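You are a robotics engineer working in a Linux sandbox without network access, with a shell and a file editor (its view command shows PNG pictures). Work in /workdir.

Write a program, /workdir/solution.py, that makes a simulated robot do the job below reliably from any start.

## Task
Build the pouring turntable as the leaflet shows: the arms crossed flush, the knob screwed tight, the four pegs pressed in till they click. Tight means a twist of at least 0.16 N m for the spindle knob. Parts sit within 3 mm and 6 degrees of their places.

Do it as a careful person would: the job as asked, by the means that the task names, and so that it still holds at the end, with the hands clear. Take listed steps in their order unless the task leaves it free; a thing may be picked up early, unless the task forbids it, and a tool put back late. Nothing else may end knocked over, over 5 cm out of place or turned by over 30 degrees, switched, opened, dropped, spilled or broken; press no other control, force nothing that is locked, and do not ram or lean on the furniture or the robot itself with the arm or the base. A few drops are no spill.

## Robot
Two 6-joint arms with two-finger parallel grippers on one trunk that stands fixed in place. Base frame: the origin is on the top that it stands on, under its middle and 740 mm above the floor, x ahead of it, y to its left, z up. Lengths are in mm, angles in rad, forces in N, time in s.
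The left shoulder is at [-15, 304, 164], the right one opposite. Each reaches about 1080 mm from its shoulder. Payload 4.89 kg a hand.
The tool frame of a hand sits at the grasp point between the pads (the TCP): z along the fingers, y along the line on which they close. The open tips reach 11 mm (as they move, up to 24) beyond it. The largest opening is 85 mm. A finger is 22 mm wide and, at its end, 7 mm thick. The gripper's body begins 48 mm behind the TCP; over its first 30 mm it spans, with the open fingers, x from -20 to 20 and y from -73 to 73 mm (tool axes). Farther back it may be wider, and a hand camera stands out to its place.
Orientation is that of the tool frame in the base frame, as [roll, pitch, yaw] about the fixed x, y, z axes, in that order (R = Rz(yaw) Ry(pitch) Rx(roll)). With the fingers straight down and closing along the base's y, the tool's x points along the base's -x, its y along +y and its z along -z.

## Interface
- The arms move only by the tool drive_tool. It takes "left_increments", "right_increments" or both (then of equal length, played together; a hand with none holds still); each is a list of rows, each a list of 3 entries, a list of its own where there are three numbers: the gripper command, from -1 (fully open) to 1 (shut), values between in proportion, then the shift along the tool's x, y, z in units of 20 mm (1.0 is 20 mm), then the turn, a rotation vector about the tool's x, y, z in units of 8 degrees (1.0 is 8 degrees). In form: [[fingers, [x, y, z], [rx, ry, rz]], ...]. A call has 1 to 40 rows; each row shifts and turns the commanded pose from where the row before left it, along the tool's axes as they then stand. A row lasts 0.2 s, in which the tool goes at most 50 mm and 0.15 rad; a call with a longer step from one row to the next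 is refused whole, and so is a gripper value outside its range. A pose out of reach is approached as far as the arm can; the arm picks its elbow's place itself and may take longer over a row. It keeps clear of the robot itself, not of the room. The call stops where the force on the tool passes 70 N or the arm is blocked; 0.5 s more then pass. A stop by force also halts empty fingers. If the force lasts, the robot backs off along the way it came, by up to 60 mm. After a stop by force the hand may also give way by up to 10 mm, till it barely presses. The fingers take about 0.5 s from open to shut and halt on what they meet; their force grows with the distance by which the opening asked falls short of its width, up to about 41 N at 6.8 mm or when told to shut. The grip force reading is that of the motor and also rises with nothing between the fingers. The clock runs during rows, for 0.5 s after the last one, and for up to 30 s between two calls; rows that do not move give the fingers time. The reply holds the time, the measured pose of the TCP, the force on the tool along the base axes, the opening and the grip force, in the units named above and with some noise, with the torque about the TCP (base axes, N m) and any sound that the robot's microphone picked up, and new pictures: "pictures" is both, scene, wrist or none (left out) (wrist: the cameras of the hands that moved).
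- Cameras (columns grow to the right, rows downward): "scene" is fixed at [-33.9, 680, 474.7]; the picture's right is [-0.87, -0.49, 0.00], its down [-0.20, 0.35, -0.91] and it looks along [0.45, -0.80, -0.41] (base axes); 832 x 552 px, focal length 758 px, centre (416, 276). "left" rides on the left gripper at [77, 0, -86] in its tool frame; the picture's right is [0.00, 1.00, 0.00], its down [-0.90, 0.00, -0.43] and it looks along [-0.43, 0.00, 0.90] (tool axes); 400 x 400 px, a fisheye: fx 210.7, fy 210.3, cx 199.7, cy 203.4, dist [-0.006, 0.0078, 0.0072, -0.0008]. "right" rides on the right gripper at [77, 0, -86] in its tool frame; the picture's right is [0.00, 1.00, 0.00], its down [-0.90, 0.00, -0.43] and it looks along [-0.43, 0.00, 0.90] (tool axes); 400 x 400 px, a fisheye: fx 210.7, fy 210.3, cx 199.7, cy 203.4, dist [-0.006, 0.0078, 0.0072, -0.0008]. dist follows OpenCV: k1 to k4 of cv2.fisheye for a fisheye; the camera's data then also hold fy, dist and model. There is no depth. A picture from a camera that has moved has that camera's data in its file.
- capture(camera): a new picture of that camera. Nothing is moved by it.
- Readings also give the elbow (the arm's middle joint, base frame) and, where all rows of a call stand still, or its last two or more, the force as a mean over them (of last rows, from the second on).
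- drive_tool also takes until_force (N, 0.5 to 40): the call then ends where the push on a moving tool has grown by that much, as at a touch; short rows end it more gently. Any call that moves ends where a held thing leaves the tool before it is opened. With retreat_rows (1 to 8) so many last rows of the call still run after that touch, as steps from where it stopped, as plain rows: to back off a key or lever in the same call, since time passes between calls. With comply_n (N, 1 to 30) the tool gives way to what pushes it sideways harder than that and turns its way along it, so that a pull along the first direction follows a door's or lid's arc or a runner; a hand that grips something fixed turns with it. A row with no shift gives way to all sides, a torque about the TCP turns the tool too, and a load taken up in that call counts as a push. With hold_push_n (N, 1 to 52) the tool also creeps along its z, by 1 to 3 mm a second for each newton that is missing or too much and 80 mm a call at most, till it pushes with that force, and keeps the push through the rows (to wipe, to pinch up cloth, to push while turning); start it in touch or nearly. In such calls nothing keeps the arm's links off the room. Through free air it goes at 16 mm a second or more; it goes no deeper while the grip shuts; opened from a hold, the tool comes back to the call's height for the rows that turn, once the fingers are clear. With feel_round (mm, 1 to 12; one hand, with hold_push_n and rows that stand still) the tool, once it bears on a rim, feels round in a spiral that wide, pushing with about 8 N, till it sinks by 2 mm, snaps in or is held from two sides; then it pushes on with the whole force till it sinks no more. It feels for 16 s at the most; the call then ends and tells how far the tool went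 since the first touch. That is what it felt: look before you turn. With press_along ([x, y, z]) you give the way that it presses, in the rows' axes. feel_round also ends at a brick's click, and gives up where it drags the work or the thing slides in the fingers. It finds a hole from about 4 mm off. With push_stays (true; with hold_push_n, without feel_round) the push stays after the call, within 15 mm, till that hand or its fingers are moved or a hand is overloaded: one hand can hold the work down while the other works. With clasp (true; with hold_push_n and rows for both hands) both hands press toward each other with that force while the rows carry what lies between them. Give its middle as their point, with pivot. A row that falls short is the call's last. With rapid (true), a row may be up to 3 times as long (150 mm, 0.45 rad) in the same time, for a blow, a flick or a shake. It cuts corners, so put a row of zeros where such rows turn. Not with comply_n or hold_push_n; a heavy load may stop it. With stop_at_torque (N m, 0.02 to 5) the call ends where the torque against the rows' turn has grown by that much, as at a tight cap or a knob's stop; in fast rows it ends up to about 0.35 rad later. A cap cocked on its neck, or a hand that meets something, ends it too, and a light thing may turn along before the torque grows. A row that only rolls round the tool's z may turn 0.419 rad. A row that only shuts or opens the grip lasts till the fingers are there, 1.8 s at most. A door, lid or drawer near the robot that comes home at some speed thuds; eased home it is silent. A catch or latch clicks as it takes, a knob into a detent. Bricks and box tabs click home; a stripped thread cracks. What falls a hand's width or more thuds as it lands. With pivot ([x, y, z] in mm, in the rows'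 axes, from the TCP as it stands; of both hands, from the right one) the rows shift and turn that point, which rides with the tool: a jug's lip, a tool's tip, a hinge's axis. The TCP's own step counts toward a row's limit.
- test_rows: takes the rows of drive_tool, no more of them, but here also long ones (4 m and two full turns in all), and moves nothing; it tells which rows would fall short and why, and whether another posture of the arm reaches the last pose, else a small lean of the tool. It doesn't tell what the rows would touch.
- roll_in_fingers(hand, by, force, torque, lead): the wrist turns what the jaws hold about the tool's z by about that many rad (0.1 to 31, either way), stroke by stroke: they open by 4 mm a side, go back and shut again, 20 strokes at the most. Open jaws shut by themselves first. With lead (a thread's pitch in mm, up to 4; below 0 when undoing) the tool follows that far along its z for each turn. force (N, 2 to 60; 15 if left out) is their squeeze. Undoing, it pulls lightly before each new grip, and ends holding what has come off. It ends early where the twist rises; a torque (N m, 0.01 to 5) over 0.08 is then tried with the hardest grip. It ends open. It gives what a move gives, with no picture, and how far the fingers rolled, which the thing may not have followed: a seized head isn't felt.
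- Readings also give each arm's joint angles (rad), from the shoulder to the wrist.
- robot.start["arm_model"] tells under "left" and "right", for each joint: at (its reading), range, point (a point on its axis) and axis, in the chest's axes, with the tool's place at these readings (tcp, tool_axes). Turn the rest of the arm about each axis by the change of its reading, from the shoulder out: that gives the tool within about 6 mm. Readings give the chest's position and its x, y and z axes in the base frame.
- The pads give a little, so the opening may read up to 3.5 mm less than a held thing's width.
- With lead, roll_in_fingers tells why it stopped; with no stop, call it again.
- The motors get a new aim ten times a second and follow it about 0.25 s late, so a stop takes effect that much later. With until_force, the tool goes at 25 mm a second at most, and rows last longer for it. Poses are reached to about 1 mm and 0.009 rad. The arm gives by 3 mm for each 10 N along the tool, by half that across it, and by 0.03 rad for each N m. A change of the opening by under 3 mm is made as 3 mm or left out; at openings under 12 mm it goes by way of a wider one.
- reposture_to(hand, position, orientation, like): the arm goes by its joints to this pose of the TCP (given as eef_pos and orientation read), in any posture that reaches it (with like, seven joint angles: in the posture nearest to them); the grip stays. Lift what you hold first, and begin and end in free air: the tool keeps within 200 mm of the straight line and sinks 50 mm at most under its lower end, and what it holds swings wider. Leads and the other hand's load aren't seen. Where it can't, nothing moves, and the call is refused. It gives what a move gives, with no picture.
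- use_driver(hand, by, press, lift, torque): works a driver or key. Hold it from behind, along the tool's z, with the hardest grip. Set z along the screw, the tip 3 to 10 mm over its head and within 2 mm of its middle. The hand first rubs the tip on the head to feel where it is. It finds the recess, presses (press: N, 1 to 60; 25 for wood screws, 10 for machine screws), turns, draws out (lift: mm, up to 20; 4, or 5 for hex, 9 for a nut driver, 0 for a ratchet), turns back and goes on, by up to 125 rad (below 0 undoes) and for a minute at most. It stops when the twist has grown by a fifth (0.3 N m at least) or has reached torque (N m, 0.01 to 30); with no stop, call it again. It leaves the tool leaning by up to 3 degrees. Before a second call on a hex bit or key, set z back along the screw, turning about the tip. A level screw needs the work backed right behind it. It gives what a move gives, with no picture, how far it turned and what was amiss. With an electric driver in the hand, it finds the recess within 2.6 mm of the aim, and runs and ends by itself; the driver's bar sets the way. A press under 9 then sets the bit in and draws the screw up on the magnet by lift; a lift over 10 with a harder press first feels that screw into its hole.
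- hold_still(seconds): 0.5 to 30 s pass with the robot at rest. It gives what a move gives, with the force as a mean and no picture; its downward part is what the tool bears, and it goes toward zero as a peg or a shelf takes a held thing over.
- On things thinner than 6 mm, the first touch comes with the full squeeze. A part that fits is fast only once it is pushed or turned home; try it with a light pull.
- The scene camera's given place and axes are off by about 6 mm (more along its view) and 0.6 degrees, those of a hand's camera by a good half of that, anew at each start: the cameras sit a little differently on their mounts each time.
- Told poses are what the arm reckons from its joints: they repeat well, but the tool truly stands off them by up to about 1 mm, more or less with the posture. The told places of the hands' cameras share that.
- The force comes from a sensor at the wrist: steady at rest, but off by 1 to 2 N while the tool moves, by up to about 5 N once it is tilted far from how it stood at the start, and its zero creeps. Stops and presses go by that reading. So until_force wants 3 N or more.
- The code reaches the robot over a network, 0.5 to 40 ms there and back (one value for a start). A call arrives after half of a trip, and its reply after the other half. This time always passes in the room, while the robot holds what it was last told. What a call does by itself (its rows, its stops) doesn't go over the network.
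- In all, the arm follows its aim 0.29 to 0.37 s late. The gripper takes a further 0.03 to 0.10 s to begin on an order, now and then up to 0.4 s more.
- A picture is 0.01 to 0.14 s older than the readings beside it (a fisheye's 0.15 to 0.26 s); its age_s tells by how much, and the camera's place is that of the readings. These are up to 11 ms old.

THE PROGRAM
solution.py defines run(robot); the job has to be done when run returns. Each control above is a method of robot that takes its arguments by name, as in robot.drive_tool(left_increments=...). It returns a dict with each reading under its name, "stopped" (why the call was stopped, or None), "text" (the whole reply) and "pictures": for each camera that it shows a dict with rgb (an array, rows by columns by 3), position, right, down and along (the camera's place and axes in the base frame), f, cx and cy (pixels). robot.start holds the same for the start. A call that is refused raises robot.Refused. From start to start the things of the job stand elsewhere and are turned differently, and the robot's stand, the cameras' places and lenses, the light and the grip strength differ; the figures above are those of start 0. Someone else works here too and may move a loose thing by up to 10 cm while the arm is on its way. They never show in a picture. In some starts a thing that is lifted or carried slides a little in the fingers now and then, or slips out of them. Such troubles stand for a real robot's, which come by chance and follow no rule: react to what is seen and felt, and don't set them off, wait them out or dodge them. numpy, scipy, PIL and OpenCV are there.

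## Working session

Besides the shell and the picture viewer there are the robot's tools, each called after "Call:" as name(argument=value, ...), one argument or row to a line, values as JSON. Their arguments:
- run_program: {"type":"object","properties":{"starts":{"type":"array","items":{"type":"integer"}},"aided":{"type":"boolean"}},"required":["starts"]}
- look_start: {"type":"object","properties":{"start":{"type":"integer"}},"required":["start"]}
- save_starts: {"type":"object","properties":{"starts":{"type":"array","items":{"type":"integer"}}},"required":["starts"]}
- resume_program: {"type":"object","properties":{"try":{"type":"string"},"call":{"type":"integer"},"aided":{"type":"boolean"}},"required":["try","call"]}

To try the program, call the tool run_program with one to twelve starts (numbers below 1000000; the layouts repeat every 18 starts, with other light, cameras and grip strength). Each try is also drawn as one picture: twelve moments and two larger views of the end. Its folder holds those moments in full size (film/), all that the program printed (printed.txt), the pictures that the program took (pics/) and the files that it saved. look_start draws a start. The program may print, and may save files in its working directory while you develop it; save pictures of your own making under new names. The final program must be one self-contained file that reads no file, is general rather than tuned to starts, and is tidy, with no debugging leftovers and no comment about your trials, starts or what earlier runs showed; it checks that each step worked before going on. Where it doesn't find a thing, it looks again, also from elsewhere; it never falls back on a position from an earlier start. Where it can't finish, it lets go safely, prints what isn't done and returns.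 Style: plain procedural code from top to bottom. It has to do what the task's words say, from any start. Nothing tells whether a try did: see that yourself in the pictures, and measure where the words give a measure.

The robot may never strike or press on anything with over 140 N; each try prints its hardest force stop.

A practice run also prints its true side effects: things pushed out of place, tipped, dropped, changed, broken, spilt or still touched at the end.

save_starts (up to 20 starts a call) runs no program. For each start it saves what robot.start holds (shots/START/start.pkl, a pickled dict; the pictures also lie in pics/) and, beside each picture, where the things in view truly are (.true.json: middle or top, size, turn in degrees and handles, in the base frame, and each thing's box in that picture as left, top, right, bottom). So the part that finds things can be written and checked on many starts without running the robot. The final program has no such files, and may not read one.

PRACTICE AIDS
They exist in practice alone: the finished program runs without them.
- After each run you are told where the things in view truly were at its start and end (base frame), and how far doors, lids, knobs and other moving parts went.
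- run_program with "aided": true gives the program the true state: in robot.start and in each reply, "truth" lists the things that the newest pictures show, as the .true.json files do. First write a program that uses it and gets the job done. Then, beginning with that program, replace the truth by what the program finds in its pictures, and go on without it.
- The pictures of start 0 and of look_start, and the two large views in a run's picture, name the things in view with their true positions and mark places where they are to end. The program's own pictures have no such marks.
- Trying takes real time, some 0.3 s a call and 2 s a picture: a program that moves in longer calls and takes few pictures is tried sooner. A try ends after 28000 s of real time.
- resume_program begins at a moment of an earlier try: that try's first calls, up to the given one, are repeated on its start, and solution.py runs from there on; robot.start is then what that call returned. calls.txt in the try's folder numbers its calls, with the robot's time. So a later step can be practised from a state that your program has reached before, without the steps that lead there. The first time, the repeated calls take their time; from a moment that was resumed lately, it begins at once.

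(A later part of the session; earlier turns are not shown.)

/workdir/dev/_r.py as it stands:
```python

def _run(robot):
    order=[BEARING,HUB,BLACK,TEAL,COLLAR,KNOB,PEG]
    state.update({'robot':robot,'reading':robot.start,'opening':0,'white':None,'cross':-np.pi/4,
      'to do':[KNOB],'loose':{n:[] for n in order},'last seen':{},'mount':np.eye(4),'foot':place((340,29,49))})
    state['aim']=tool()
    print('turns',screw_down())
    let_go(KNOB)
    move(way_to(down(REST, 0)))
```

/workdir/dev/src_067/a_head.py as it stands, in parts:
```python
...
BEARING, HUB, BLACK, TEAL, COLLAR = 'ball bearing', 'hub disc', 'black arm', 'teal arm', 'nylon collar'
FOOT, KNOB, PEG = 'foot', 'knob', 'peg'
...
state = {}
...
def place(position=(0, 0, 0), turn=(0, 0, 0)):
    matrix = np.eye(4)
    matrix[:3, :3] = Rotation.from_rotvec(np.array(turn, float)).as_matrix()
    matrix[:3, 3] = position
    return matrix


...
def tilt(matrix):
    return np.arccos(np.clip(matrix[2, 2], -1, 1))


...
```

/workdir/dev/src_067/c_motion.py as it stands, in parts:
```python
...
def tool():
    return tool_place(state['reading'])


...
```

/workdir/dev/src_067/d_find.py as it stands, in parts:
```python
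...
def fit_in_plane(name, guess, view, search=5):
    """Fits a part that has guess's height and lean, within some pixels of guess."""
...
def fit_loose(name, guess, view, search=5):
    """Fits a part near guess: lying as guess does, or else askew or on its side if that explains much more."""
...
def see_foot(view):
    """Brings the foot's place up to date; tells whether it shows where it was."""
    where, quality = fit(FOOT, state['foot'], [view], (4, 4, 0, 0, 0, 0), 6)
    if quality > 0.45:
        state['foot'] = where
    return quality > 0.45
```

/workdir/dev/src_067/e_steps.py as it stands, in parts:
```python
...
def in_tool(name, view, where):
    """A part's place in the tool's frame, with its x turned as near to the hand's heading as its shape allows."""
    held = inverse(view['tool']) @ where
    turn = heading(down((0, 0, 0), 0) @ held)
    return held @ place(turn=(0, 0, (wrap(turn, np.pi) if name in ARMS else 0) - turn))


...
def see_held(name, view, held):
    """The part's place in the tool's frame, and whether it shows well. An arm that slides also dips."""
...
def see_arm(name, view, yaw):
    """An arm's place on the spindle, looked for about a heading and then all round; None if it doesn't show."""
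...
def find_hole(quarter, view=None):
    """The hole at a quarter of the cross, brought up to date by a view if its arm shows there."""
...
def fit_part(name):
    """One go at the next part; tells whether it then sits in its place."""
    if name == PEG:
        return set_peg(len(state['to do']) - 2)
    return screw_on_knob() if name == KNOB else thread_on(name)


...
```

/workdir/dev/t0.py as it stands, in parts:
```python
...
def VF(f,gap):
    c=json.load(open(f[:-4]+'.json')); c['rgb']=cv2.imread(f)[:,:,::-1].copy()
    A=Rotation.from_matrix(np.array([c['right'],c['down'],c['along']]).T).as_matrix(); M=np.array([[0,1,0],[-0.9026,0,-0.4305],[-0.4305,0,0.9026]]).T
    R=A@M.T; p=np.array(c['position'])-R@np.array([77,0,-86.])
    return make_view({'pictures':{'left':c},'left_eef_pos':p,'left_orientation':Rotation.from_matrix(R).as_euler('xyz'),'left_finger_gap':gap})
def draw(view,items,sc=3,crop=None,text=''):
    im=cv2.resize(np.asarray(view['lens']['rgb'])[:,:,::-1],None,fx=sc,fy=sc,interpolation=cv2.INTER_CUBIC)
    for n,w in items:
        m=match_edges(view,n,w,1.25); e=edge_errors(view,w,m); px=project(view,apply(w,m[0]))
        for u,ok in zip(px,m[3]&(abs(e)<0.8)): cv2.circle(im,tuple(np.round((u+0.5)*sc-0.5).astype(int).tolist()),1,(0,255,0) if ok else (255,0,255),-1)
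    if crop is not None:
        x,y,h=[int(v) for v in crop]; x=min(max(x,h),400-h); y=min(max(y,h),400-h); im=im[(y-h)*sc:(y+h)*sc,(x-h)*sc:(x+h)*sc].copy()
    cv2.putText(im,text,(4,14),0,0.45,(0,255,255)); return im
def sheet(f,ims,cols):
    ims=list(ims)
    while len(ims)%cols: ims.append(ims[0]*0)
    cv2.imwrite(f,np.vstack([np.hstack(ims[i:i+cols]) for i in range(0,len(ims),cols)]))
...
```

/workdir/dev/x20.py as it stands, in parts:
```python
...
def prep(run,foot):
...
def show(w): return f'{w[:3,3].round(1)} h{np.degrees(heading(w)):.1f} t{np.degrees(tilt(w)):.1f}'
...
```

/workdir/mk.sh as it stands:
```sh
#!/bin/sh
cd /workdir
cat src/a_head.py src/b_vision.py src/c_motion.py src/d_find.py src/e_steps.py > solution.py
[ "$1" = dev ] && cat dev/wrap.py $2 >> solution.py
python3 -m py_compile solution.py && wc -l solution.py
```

View /workdir/dev/end067.png

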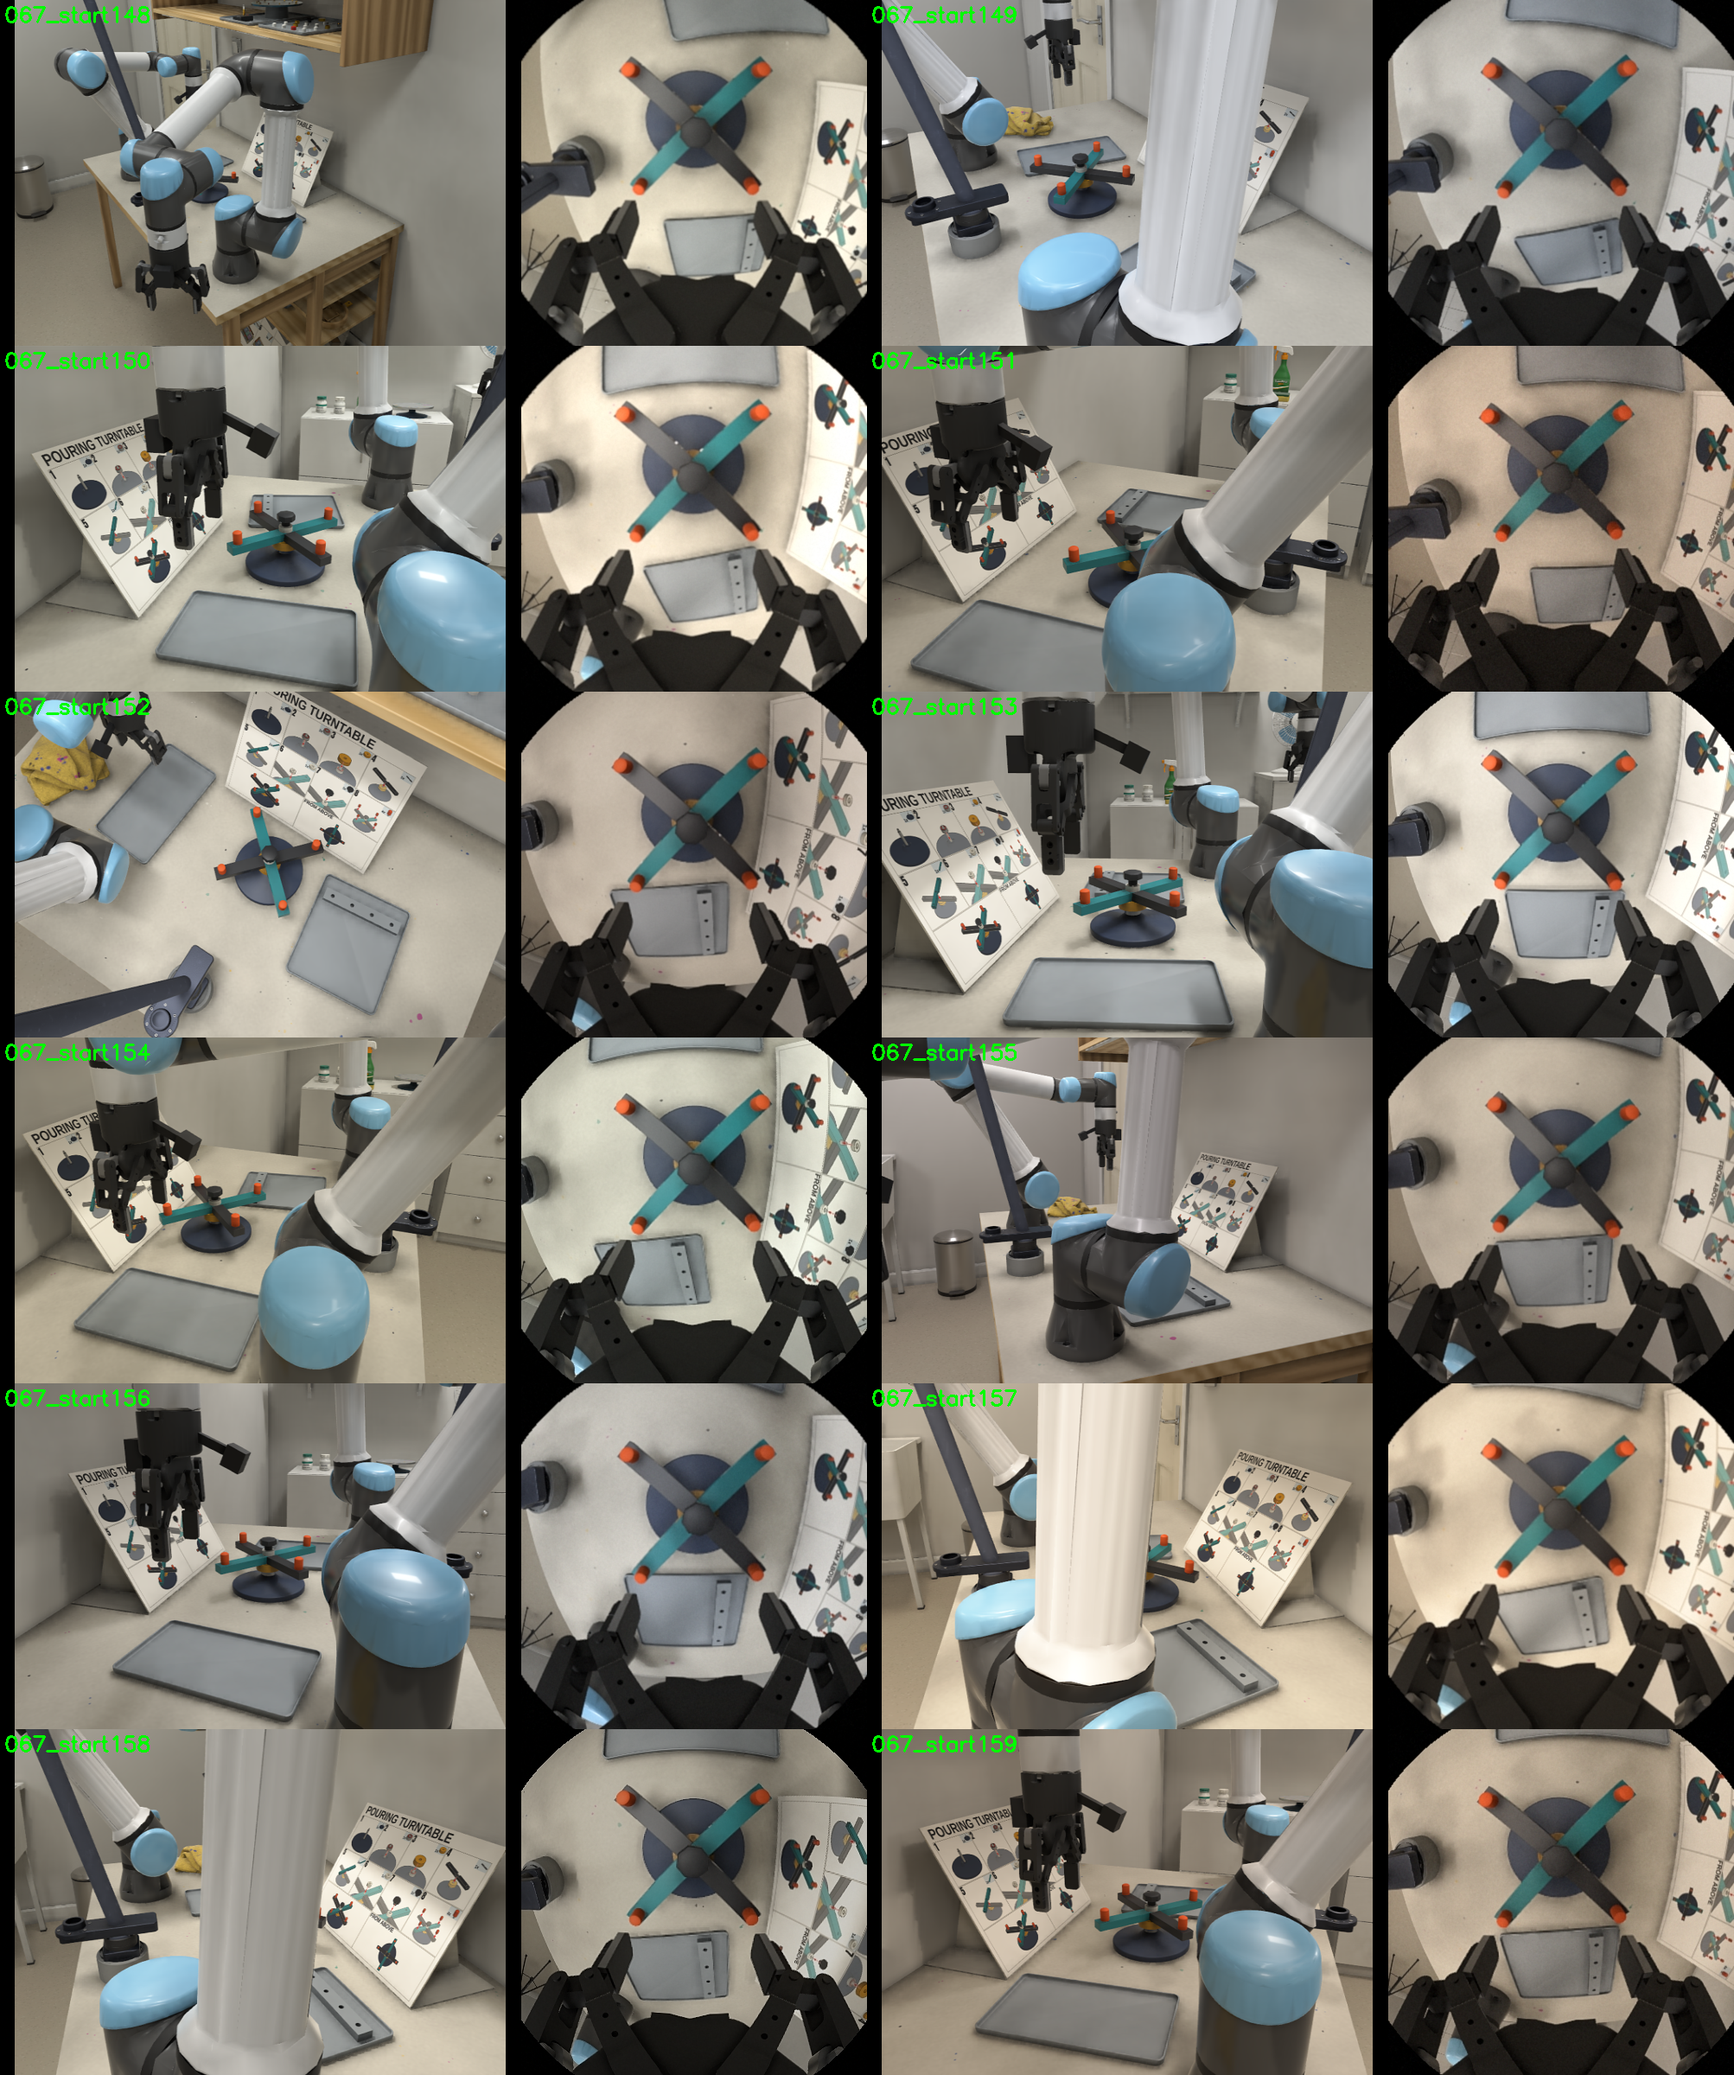

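View /workdir/dev/a155.png

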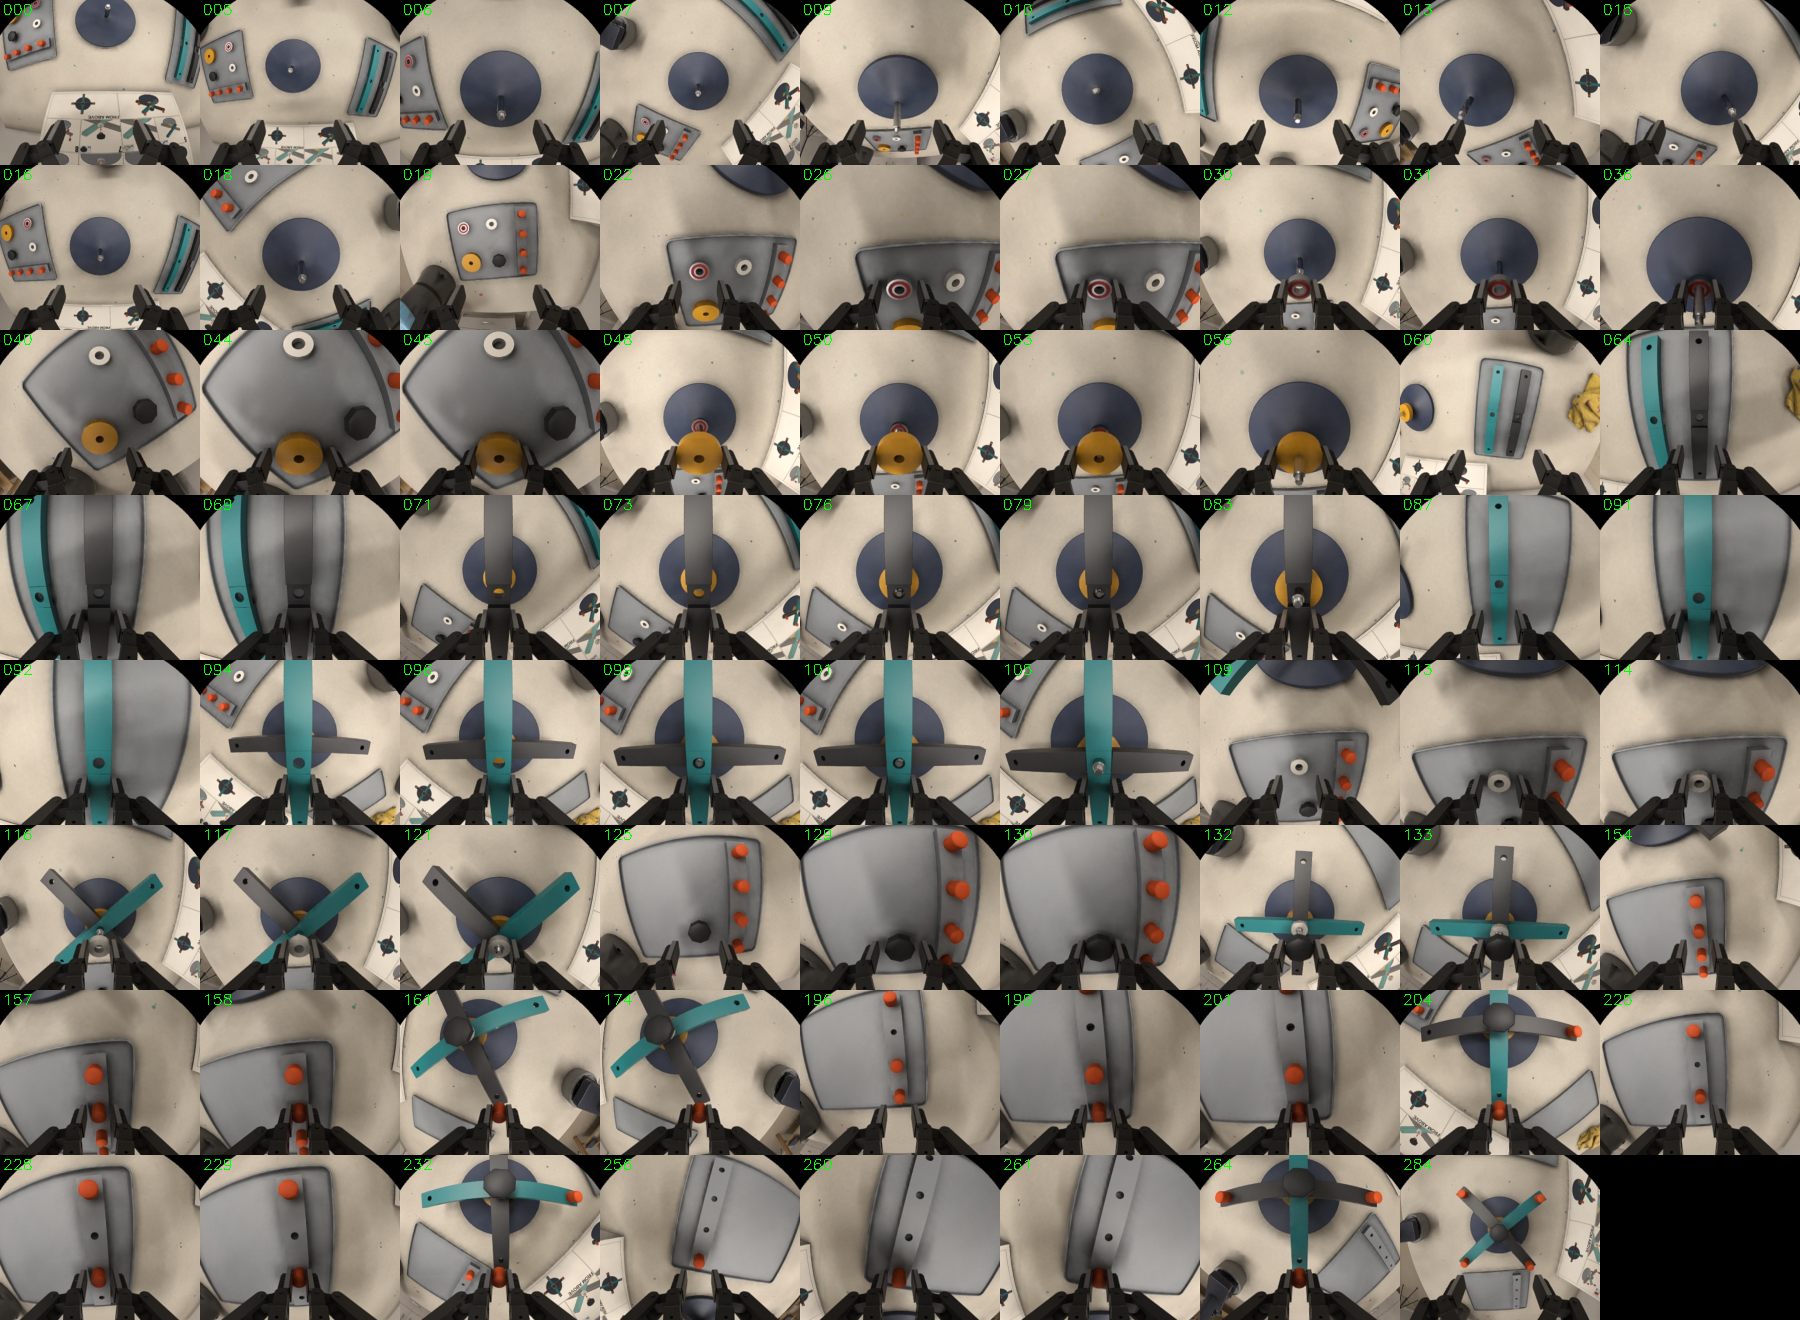

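View /workdir/dev/a136.png

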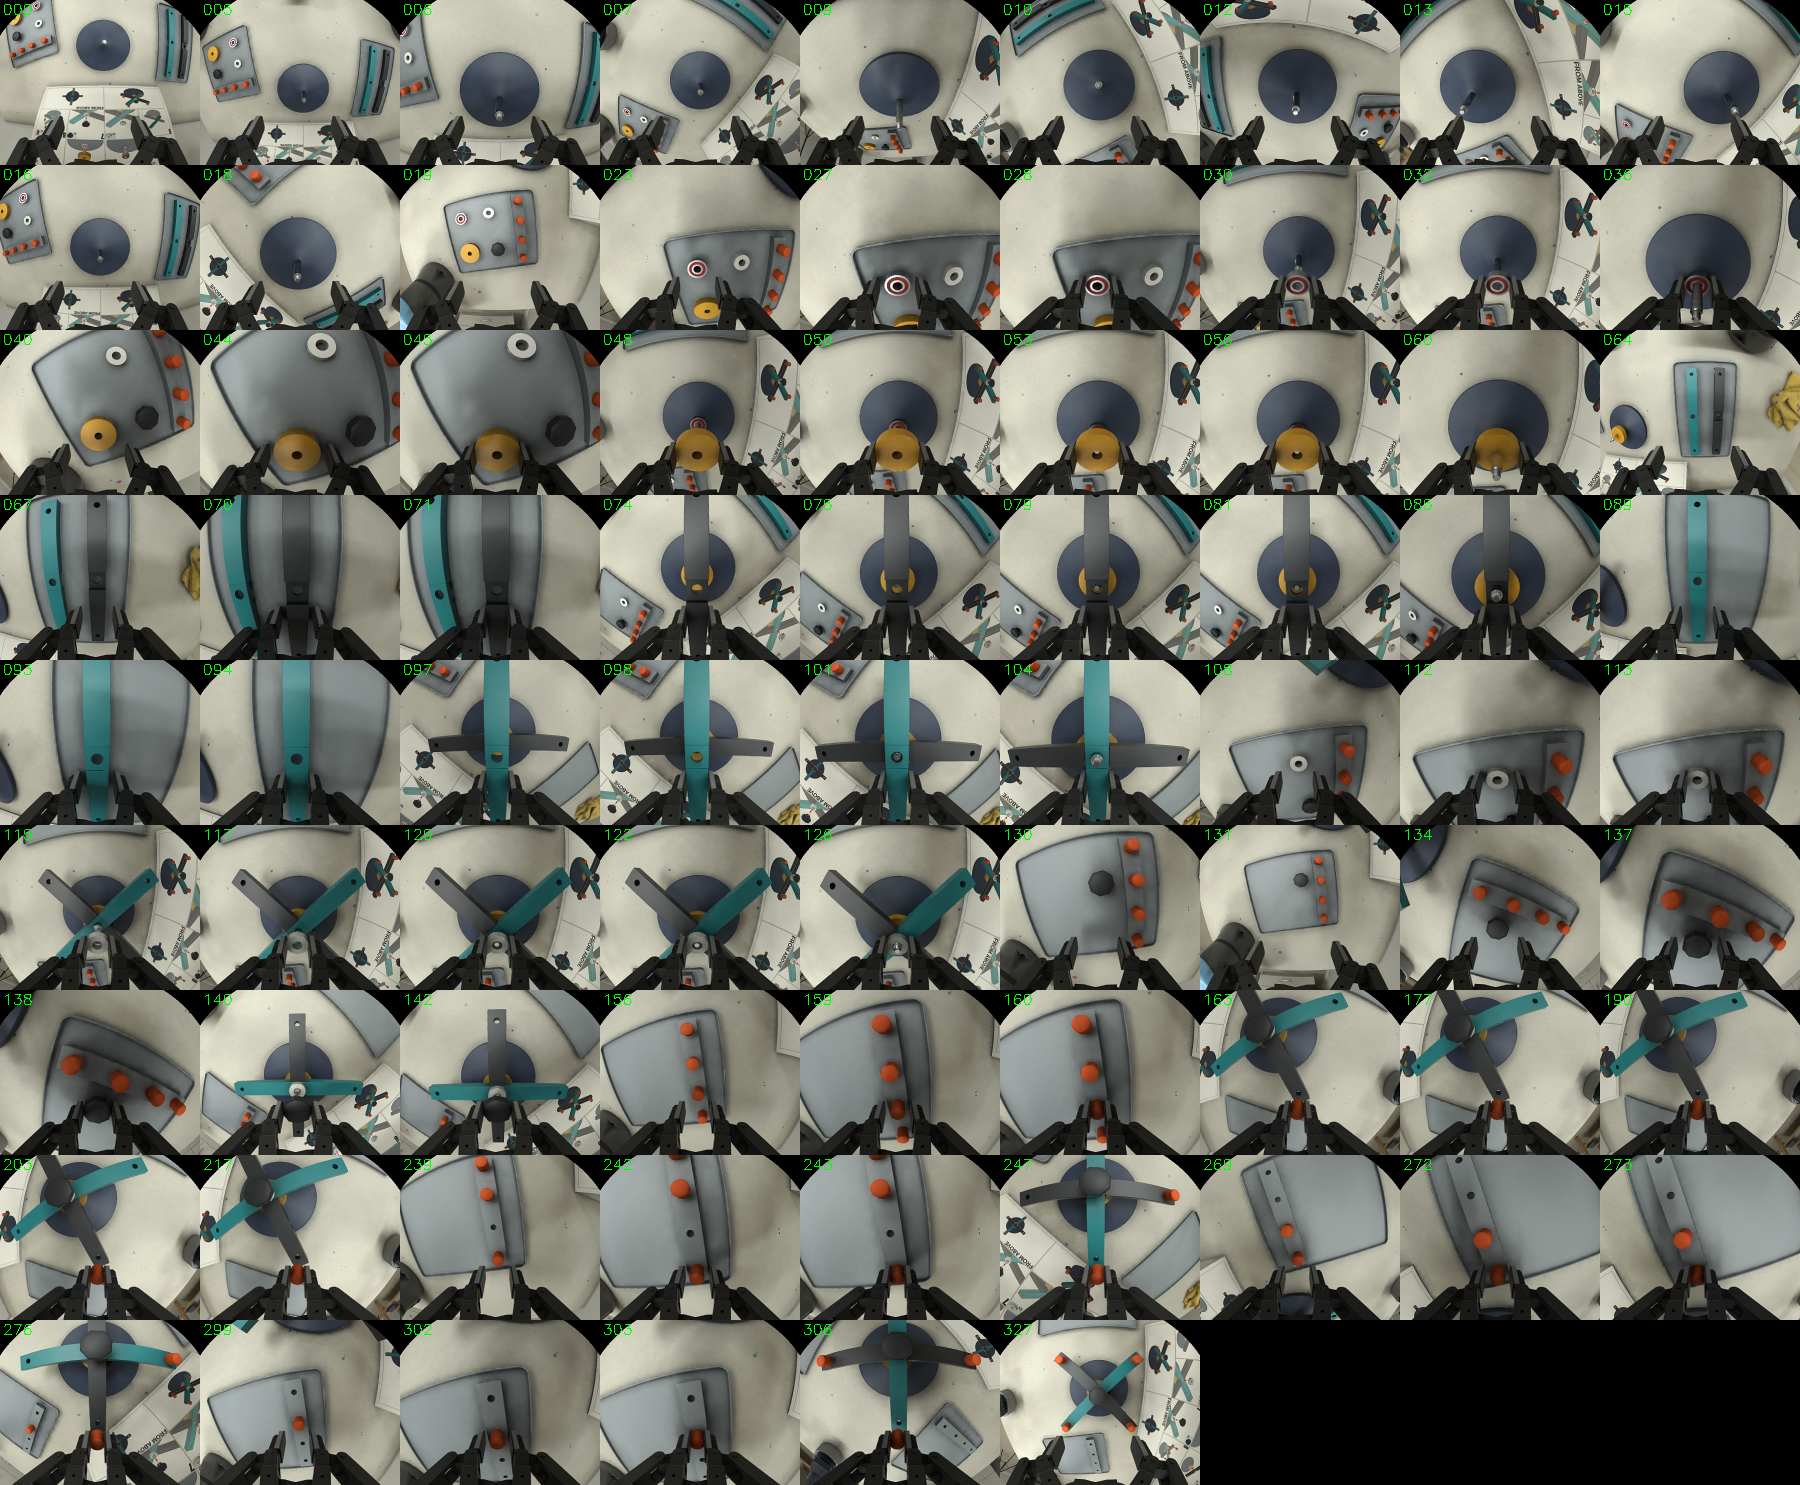

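```bash
cd /workdir && grep -n "" runs/062_start136/calls.txt | sed -n 120,160p | cut -c1-80; ls runs/062_start136/pics | head -3; cat runs/062_start136/pics/163_left.json | head -40; cat dev/x7.py | head -30
```

```text
120:120 405.1 s roll_in_fingers
121:121 406.4 s drive_tool
122:122 407.4 s drive_tool
123:123 407.4 s test_rows
124:124 410.6 s drive_tool
125:125 411.4 s drive_tool
126:126 413.4 s drive_tool
127:127 414.4 s drive_tool
128:128 416.1 s drive_tool
129:129 417.3 s drive_tool
130:130 417.4 s test_rows
131:131 424.2 s drive_tool
132:132 426.0 s drive_tool
133:133 427.4 s drive_tool
134:134 428.6 s drive_tool
135:135 429.8 s drive_tool
136:136 431.0 s drive_tool
137:137 432.2 s drive_tool
138:138 433.5 s drive_tool
139:139 435.7 s drive_tool
140:140 436.8 s drive_tool
141:141 437.8 s drive_tool
142:142 439.6 s drive_tool
143:143 439.6 s test_rows
144:144 440.9 s drive_tool
145:145 442.6 s drive_tool
146:146 444.0 s drive_tool
147:147 445.2 s drive_tool
148:148 446.4 s drive_tool
149:149 447.7 s drive_tool
150:150 448.9 s drive_tool
151:151 451.1 s drive_tool
152:152 452.2 s drive_tool
153:153 453.2 s drive_tool
154:154 455.0 s drive_tool
155:155 455.1 s test_rows
156:156 456.3 s drive_tool
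157:157 458.1 s drive_tool
158:158 459.5 s drive_tool
159:159 460.7 s drive_tool
160:160 461.9 s drive_tool
000_left.json
000_left.png
000_right.json
{"position": [312.8, 21.5, 227.7], "right": [-0.9405, -0.3398, -0.0057], "down": [-0.3094, 0.8493, 0.4277], "along": [-0.1404, 0.4039, -0.9039], "f": 210.7, "cx": 199.7, "cy": 203.4, "fy": 210.3, "dist": [-0.006, 0.0078, 0.0072, -0.0008], "model": "fisheye", "age_s": 0.193}exec(open('/workdir/dev/t0.py').read())
run='048_start101'
fs=sorted(glob.glob(f'/workdir/runs/{run}/pics/*left.png'))
P={int(f.split('/')[-1][:3]):f for f in fs}
M=np.array([[0,1,0],[-0.9026,0,-0.4305],[-0.4305,0,0.9026]]).T
told=place((77,0,-86)); told[:3,:3]=Rotation.from_matrix(M).as_matrix()
state['mount']=told; state['to do']=[BLACK,KNOB]
VF(P[5],85)
told_mount=lambda r: told
class R: start=None
state['robot']=R
views=[VF(P[k],85) for k in (6,7,9,10,12,13,15,16,18)]
e,state['mount'],foot=min([fit_mount(views,place((285,-21,49)),d) for d in (-9,-6,-3,0,3,6,9)],key=lambda r:r[0])
print(e,state['mount'][:3,3],foot[:3,3])
ims=[]
for k,n in ((95,BLACK),(109,BLACK),(112,BLACK),(113,BLACK),(145,TEAL),(147,TEAL)):
    v=VF(P[k],26)
    up=v['tool']@down((32,0,18),0)
    o=[]
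    for turn in (0,np.pi):
        w,q=fit_in_plane(n,up@place(turn=(-turn,0,0)),v,2); o.append(round(q,2))
        ims.append(draw(v,[(n,w)],4,(190,195,50),f'{k} {turn:.0f} {q:.2f}'))
    print(k,n,o)
sheet('dev/o.png',ims,4)
```

```bash
cd /workdir && cat > dev/x24.py <<'EOF'
# x24.py RUN x y cross body.py : state of an unaided run from its own pictures
exec(open('/workdir/dev/x20.py').read().split("if __name__")[0])
run=sys.argv[1]; prep(run,(float(sys.argv[2]),float(sys.argv[3]),49))
open('/workdir/dev/_r.py','w').write(f'''
def _run(robot):
    order=[BEARING,HUB,BLACK,TEAL,COLLAR,KNOB,PEG]
    state.update({{'robot':robot,'reading':robot.start,'opening':52,'white':np.array({state['white'].tolist()}),'cross':{np.radians(float(sys.argv[4]))},
      'to do':[PEG]*4,'loose':{{n:[] for n in order}},'last seen':{{}},'mount':np.array({state['mount'].tolist()}),'foot':place({state['foot'][:3,3].tolist()})}})
    state['aim']=tool(); state['taken at']={{}}
    body()
'''+open(sys.argv[5]).read())
print(state['foot'][:3,3])
EOF
cat > dev/b_peg1.py <<'EOF'
def body():
    fit_part(PEG)
EOF
python3 dev/x24.py 062_start136 366 14 -44 dev/b_peg1.py && ./mk.sh dev dev/_r.py
```

```text
0.1199254344670641 [ 78.22   3.81 -90.85]
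[366.12  13.78  49.  ]
1370 solution.py
```

Call:
resume_program(
  try="062_start136",
  call=122,
  aided=true,
)

```text
start 136: the program ran to its end; ended at 451 s after 28 calls; force stops 0; side effects: none; picture: runs/068_start136/film.png
truly, at the start (base frame, mm): spindle foot middle [366.0, 14.0, 49.0], turned -153.0 degrees; ball bearing middle [191.0, -215.0, 10.0], turned 98.0 degrees; hub disc middle [210.0, -314.0, 12.0], turned 98.0 degrees; nylon collar middle [265.0, -205.0, 9.0], turned 98.0 degrees; black arm middle [327.0, 323.0, 12.0], turned -179.0 degrees; teal arm middle [328.0, 253.0, 12.0], turned -179.0 degrees; spindle knob middle [290.0, -302.0, 17.0], turned 98.0 degrees; canvas peg middle [336.0, -174.0, 24.0], turned 98.0 degrees; canvas peg middle [344.0, -223.0, 24.0], turned 98.0 degrees; canvas peg middle [351.0, -273.0, 24.0], turned 98.0 degrees; canvas peg middle [358.0, -322.0, 24.0], turned 98.0 degrees; turntable leaflet middle [599.0, 15.0, 133.0], turned -90.0 degrees; turntable parts tray middle [273.0, -259.0, 9.0], turned -82.0 degrees; turntable arms tray middle [327.0, 288.0, 6.0], turned -89.0 degrees
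truly, at the end (base frame, mm): spindle foot middle [366.0, 14.0, 49.0], turned -153.0 degrees; ball bearing middle [366.0, 14.0, 40.0], turned 99.0 degrees; hub disc middle [366.0, 14.0, 54.0], turned 112.0 degrees; nylon collar middle [366.0, 14.0, 83.0], turned 111.0 degrees; black arm middle [366.0, 14.0, 70.0], turned 134.0 degrees; teal arm middle [366.0, 14.0, 70.0], turned -136.0 degrees; spindle knob middle [366.0, 14.0, 101.0], turned -162.0 degrees; canvas peg middle [344.0, -223.0, 24.0], turned 98.0 degrees; canvas peg middle [287.0, 95.0, 84.0], turned -62.0 degrees; canvas peg middle [358.0, -322.0, 24.0], turned 98.0 degrees; turntable arms tray middle [327.0, 288.0, 6.0], turned -89.0 degrees; turntable leaflet middle [599.0, 15.0, 133.0], turned -90.0 degrees; turntable parts tray middle [273.0, -259.0, 9.0], turned -82.0 degrees
left ['peg', 'peg', 'peg', 'peg'] clock 450.8 calls 28 pics 5
```

```bash
cd /workdir && cut -c1-200 runs/068_start136/log.txt
```

```text
>> fit_part [peg]
  >> set_peg [2]
    >> pick_up [peg]
        #1 drive [12, 'wrist'] t410 [290.0, -300.8, 198.0] y-89.9 F[0.1, -0.4, -0.2] gap85.1
             fit fit_in_plane peg [<343.8,-223.2,24.0 h0.0 t0.0>, 0.96] col 1.00
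        == spot_parts [view, peg, 0.62] -> [<350.9,-272.8,24.0 h0.0 t0.0>, <358.2,-322.2,24.0 h0.0 t0.0>, <343.8,-223.2,24.0 h0.0 t0.0>, <336.7,-174.0,24.0 h0.0 t0.0>]
      == find_part [peg] -> <350.9,-272.8,24.0 h0.0 t0.0>
      >> reach_round [peg, <350.9,-272.8,24.0 h0.0 t0.0>, []]
          #2 test_rows every row is in reach
        == choose_yaw [peg, <350.9,-272.8,24.0 h0.0 t0.0>, []] -> -1.57
        #3 drive [6, 'wrist'] t412 [351.6, -272.6, 93.0] y-89.9 F[-0.1, -0.8, 0.4] gap32.0
             truth peg [351.0, -273.0, 24.0] yaw 98.0 tilt 0 in tool [ 0.1 -0.5 69. ]
           fit fit_in_plane peg [<351.2,-272.3,24.0 h0.0 t0.0>, 1.00] col 1.00
           fit loose peg [<351.2,-272.3,24.0 h0.0 t0.0>, 1.00] col 1.00
        #4 drive [1] t413 [350.3, -272.6, 80.9] y-90.4 F[0.4, -0.4, 0.5] gap32.0
        #5 drive [4, 8] t415 [350.9, -272.5, 47.6] y-89.9 F[-0.3, -0.3, -0.1] gap32.0
        #6 drive [2, 'wrist'] t416 [350.9, -272.5, 47.6] y-89.9 F[0.1, -0.2, -0.1] gap32.0
             truth peg [344.0, -223.0, 24.0] yaw 98.0 tilt 0 in tool [49.4 -6.8 23.8]
             truth peg [351.0, -273.0, 24.0] yaw 98.0 tilt 0 in tool [-0.6  0.1 23.6]
             truth peg [358.0, -322.0, 24.0] yaw 98.0 tilt 0 in tool [-49.6   7.   23.4]
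           fit fit_in_plane peg [<351.2,-272.5,24.0 h0.0 t0.0>, 0.93] col 1.00
      << reach_round  -> <351.2,-272.5,24.0 h0.0 t0.0>
      #7 drive [4, 'wrist'] t418 [350.8, -272.4, 47.6] y-89.9 F[0.1, -0.6, 0.1] gap17.6
           truth peg [344.0, -223.0, 24.0] yaw 98.0 tilt 0 in tool [49.5 -6.8 23.4]
           truth peg [351.0, -273.0, 24.0] yaw 98.0 tilt 0 in tool [-0.5  0.1 23.6]
           truth peg [358.0, -322.0, 24.0] yaw 98.0 tilt 0 in tool [-49.5   7.   23.8]
         fit fit_in_plane peg [<350.9,-272.4,24.0 h0.0 t0.0>, 0.89] col 1.00
         fit fit_in_plane peg [<350.9,-272.4,24.0 h0.0 t0.0>, 0.89] col 1.00
      #8 drive [3] t419 [351.0, -272.2, 67.5] y-89.9 F[0.0, -0.7, -0.6] gap17.6
    << pick_up  -> <0.1,-0.0,23.6 h-180.0 t179.7>
      #9 test_rows every row is in reach
    == choose_twist [<285.6,91.6,78.0 h136.0 t0.0>, <0.1,-0.0,23.6 h-180.0 t179.7>] -> <0.0,0.0,0.0 h25.0 t0.0>
    #10 drive [32, 'wrist'] t426 [285.8, 91.6, 143.5] y111.2 F[-0.1, -0.7, 0.3] gap17.6
         truth peg [285.0, 92.0, 120.0] yaw -61.0 tilt 1 in tool [-0.4  0.5 23.5]
         fit see_held peg [<285.5,91.7,120.0 h111.2 t0.4>, 0.94] col 1.00
         fit see_held peg [<285.4,91.7,119.9 h111.2 t0.5>, 0.94] col 1.00
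    == see_held [peg, view, <0.1,-0.0,23.6 h-180.0 t179.7>] -> [<0.1,0.2,23.6 h-180.0 t179.7>, True]
    == see_foot [view] -> True
         fit see_arm black arm [<365.6,13.7,69.7 h134.7 t0.5>, 0.79] col 0.98
    == see_arm [black arm, view, 2.37] -> <365.6,13.7,69.7 h134.7 t0.5>
    >> enter_hole [<286.8,93.4,78.0 h134.7 t0.0>, <0.1,0.2,23.6 h155.0 t179.7>]
      #11 drive [5] t428 [292.0, 87.7, 123.6] y110.4 F[-0.1, -0.7, 0.7] gap17.6
      #12 drive [4] t429 [292.1, 88.4, 113.0] y110.4 F[0.8, -1.8, 1.5] gap17.6
      #13 drive [3] t431 [293.8, 87.6, 111.5] y110.4 F[1.9, -2.9, 1.1] gap17.6
      #14 drive [3] t432 [293.9, 87.5, 111.6] y110.4 F[0.8, -1.7, 1.1] gap17.6
      #15 drive [3] t433 [294.2, 86.6, 111.5] y110.5 F[-0.8, 0.1, 1.0] gap17.6
      #16 drive [3] t434 [294.2, 86.6, 111.5] y110.5 F[-0.7, 0.1, 0.8] gap17.6
      #17 drive [3] t435 [294.6, 86.6, 111.2] y110.5 F[-3.0, 2.1, 1.2] gap17.6
      #18 drive [8] t438 [286.6, 94.6, 110.6] y109.7 F[-2.1, 1.9, 1.9] gap17.6
      #19 drive [5, 4] t439 [286.3, 94.8, 106.5] y109.7 F[0.1, 0.5, 2.2] gap17.6 stopped in row 5 
      #20 drive [2] t440 [286.3, 94.7, 106.5] y109.7 F[0.4, -0.5, 2.4] gap17.6
    << enter_hole  -> True
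    >> press_home []
      #21 drive [3] t442 [286.6, 94.7, 105.6] y109.7 F[0.0, 0.4, 3.8] gap17.6
      #22 drive [3] t443 [286.6, 94.7, 104.3] y109.7 F[-0.5, 0.9, 7.2] gap17.6
      #23 drive [3] t444 [286.8, 94.7, 103.1] y109.7 F[-0.7, 1.3, 8.5] gap17.6
      #24 drive [3] t445 [286.8, 94.7, 101.7] y109.7 F[-0.8, 0.9, 11.4] gap17.6
      #25 drive [3] t446 [287.0, 94.7, 98.6] y109.7 F[-0.1, 0.1, 8.8] gap17.6 heard: snap
    << press_home  -> True
    #26 drive [7] t448 [287.0, 94.7, 111.9] y109.7 F[0.7, -0.9, -1.4] gap17.6
    #27 drive [3] t450 [287.0, 94.7, 111.9] y109.7 F[0.3, -0.7, -0.5] gap31.7
    #28 drive [2] t451 [286.3, 94.7, 150.1] y109.7 F[0.5, -0.5, -0.6] gap31.7
  << set_peg  -> True
<< fit_part  -> True
mount [ 78.22   3.81 -90.85]
```

```bash
cd /workdir && cat > dev/x25.py <<'EOF'
exec(open('/workdir/dev/x20.py').read().split("if __name__")[0])
P=prep('062_start136',(366,14,49)); state['to do']=[PEG]*4; state['cross']=np.radians(-44)
A=VF(P+'156_left.png',32); B=VF(P+'159_left.png',32); C=VF(P+'160_left.png',17.6)
w,q=fit_loose(PEG,place((351,-273,24)),A,10); print(show(w),q)
w,q=fit_in_plane(PEG,w,B,3); print(show(w),q)
f=max([fit_in_plane(PEG,w,C,s) for s in (4,1)],key=lambda r:r[1]); held=in_tool(PEG,C,f[0]); print(show(f[0]),f[1],held[:3,3])
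state['opening']=0; state['reading']={'left_finger_gap':17.6}
ims=[]
for k in (163,177,190,203,217):
    v=VF(P+'%03d_left.png'%k,17.6)
    held,ok=see_held(PEG,v,held); see_foot(v); h=find_hole(2,v)
    arm=see_arm(BLACK,v,state['cross']+np.pi)
    print(k,'tool',show(v['tool']),'held',held[:3,3],'%.1f'%(180-np.degrees(tilt(held))),ok,'foot',state['foot'][:2,3],'hole',show(h),'arm',show(arm))
    ims.append(draw(v,[(PEG,v['tool']@held),(BLACK,arm)],4,(200,200,60),str(k)))
sheet('dev/o.png',ims,3)
EOF
python3 dev/x25.py
```

```text
0.1199254344670641 [ 78.22   3.81 -90.85]
[ 350.7 -272.2   24. ] h0.0 t0.0 1.0
[ 350.6 -272.2   24. ] h0.0 t0.0 0.9464285714285714
[ 350.2 -272.1   24. ] h0.0 t0.0 0.8333333333333334 [ 0.1   0.2  23.15]
163 tool [287.2  93.8 141.5] h-70.1 t179.6 held [ 0.04  0.15 23.15] 0.1 True foot [365.38  13.99] hole [286.5  93.7  78. ] h134.6 t0.0 arm [365.3  13.9  69.7] h134.6 t0.2
177 tool [287.2  94.2 142. ] h-70.2 t179.5 held [ 0.11  0.18 23.15] 0.1 True foot [365.57  14.1 ] hole [286.9  93.8  78. ] h134.5 t0.0 arm [365.5  14.   69.7] h134.5 t0.4
190 tool [287.2  93.9 141.7] h-70.2 t179.7 held [ 0.02  0.15 23.15] 0.1 True foot [365.62  14.12] hole [287.3  94.2  78. ] h134.3 t0.0 arm [365.6  14.1  69.7] h134.3 t0.4
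203 tool [287.9  95.  143.1] h-70.3 t179.8 held [ 0.09  0.15 23.15] 0.1 True foot [365.63  14.07] hole [287.6  94.4  78. ] h134.2 t0.0 arm [365.7  14.1  69.8] h134.2 t0.4
217 tool [287.1  95.3 142.9] h-70.4 t179.7 held [ 0.1   0.14 23.15] 0.1 True foot [365.39  13.98] hole [287.9  94.9  78. ] h133.6 t0.0 arm [365.2  13.8  69.7] h133.6 t0.5
```

View /workdir/dev/o.png

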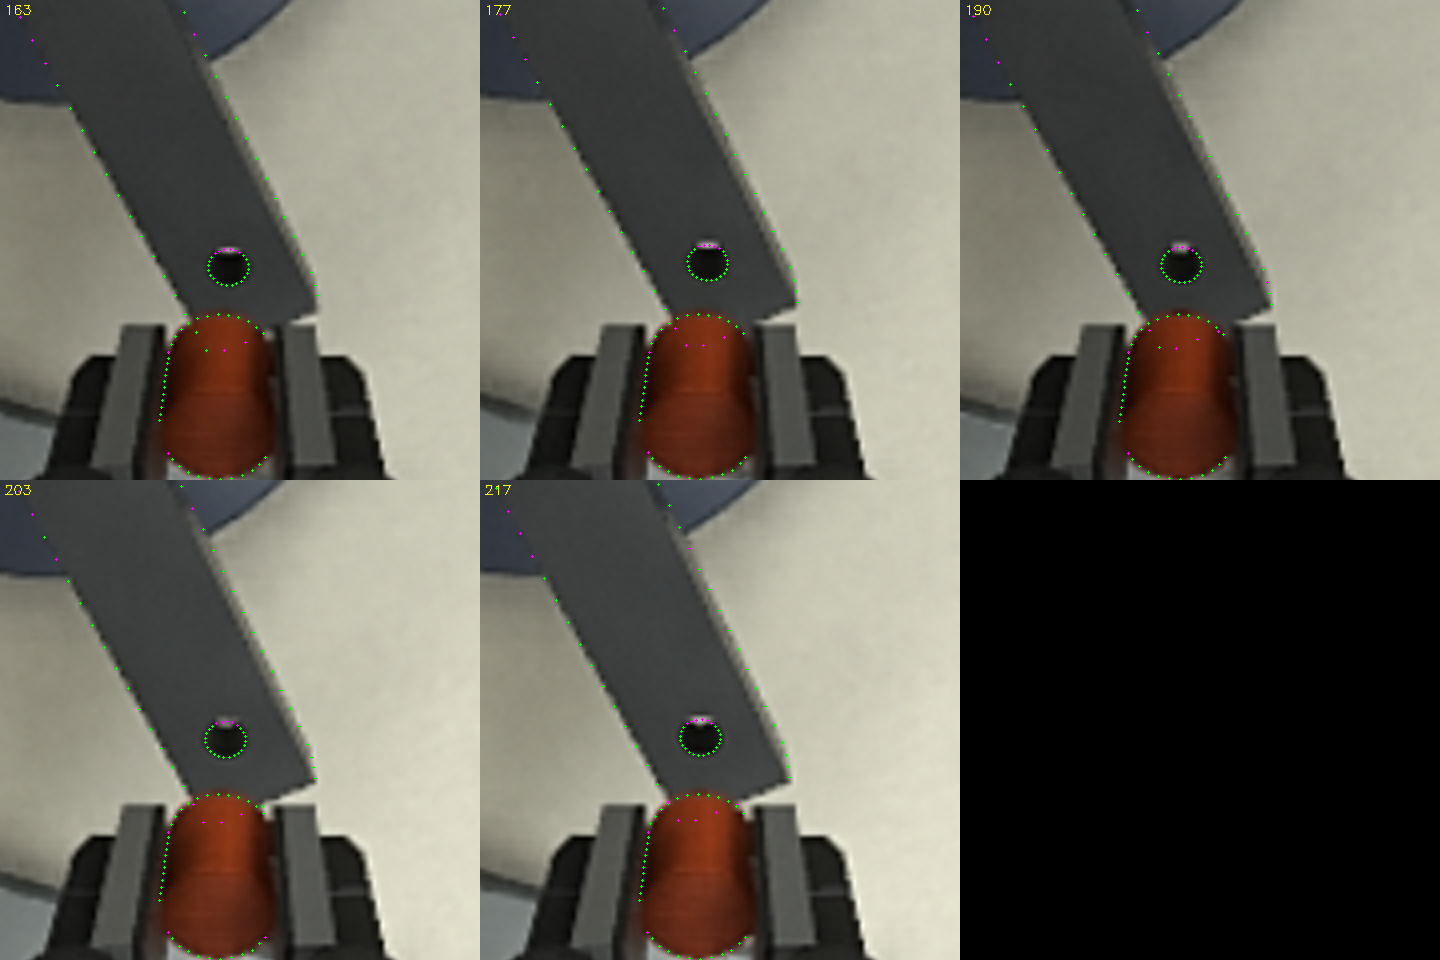

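```bash
cd /workdir && ./mk.sh && cmp solution.py dev/solution_067.py && echo same
```

```text
1291 solution.py
same
```

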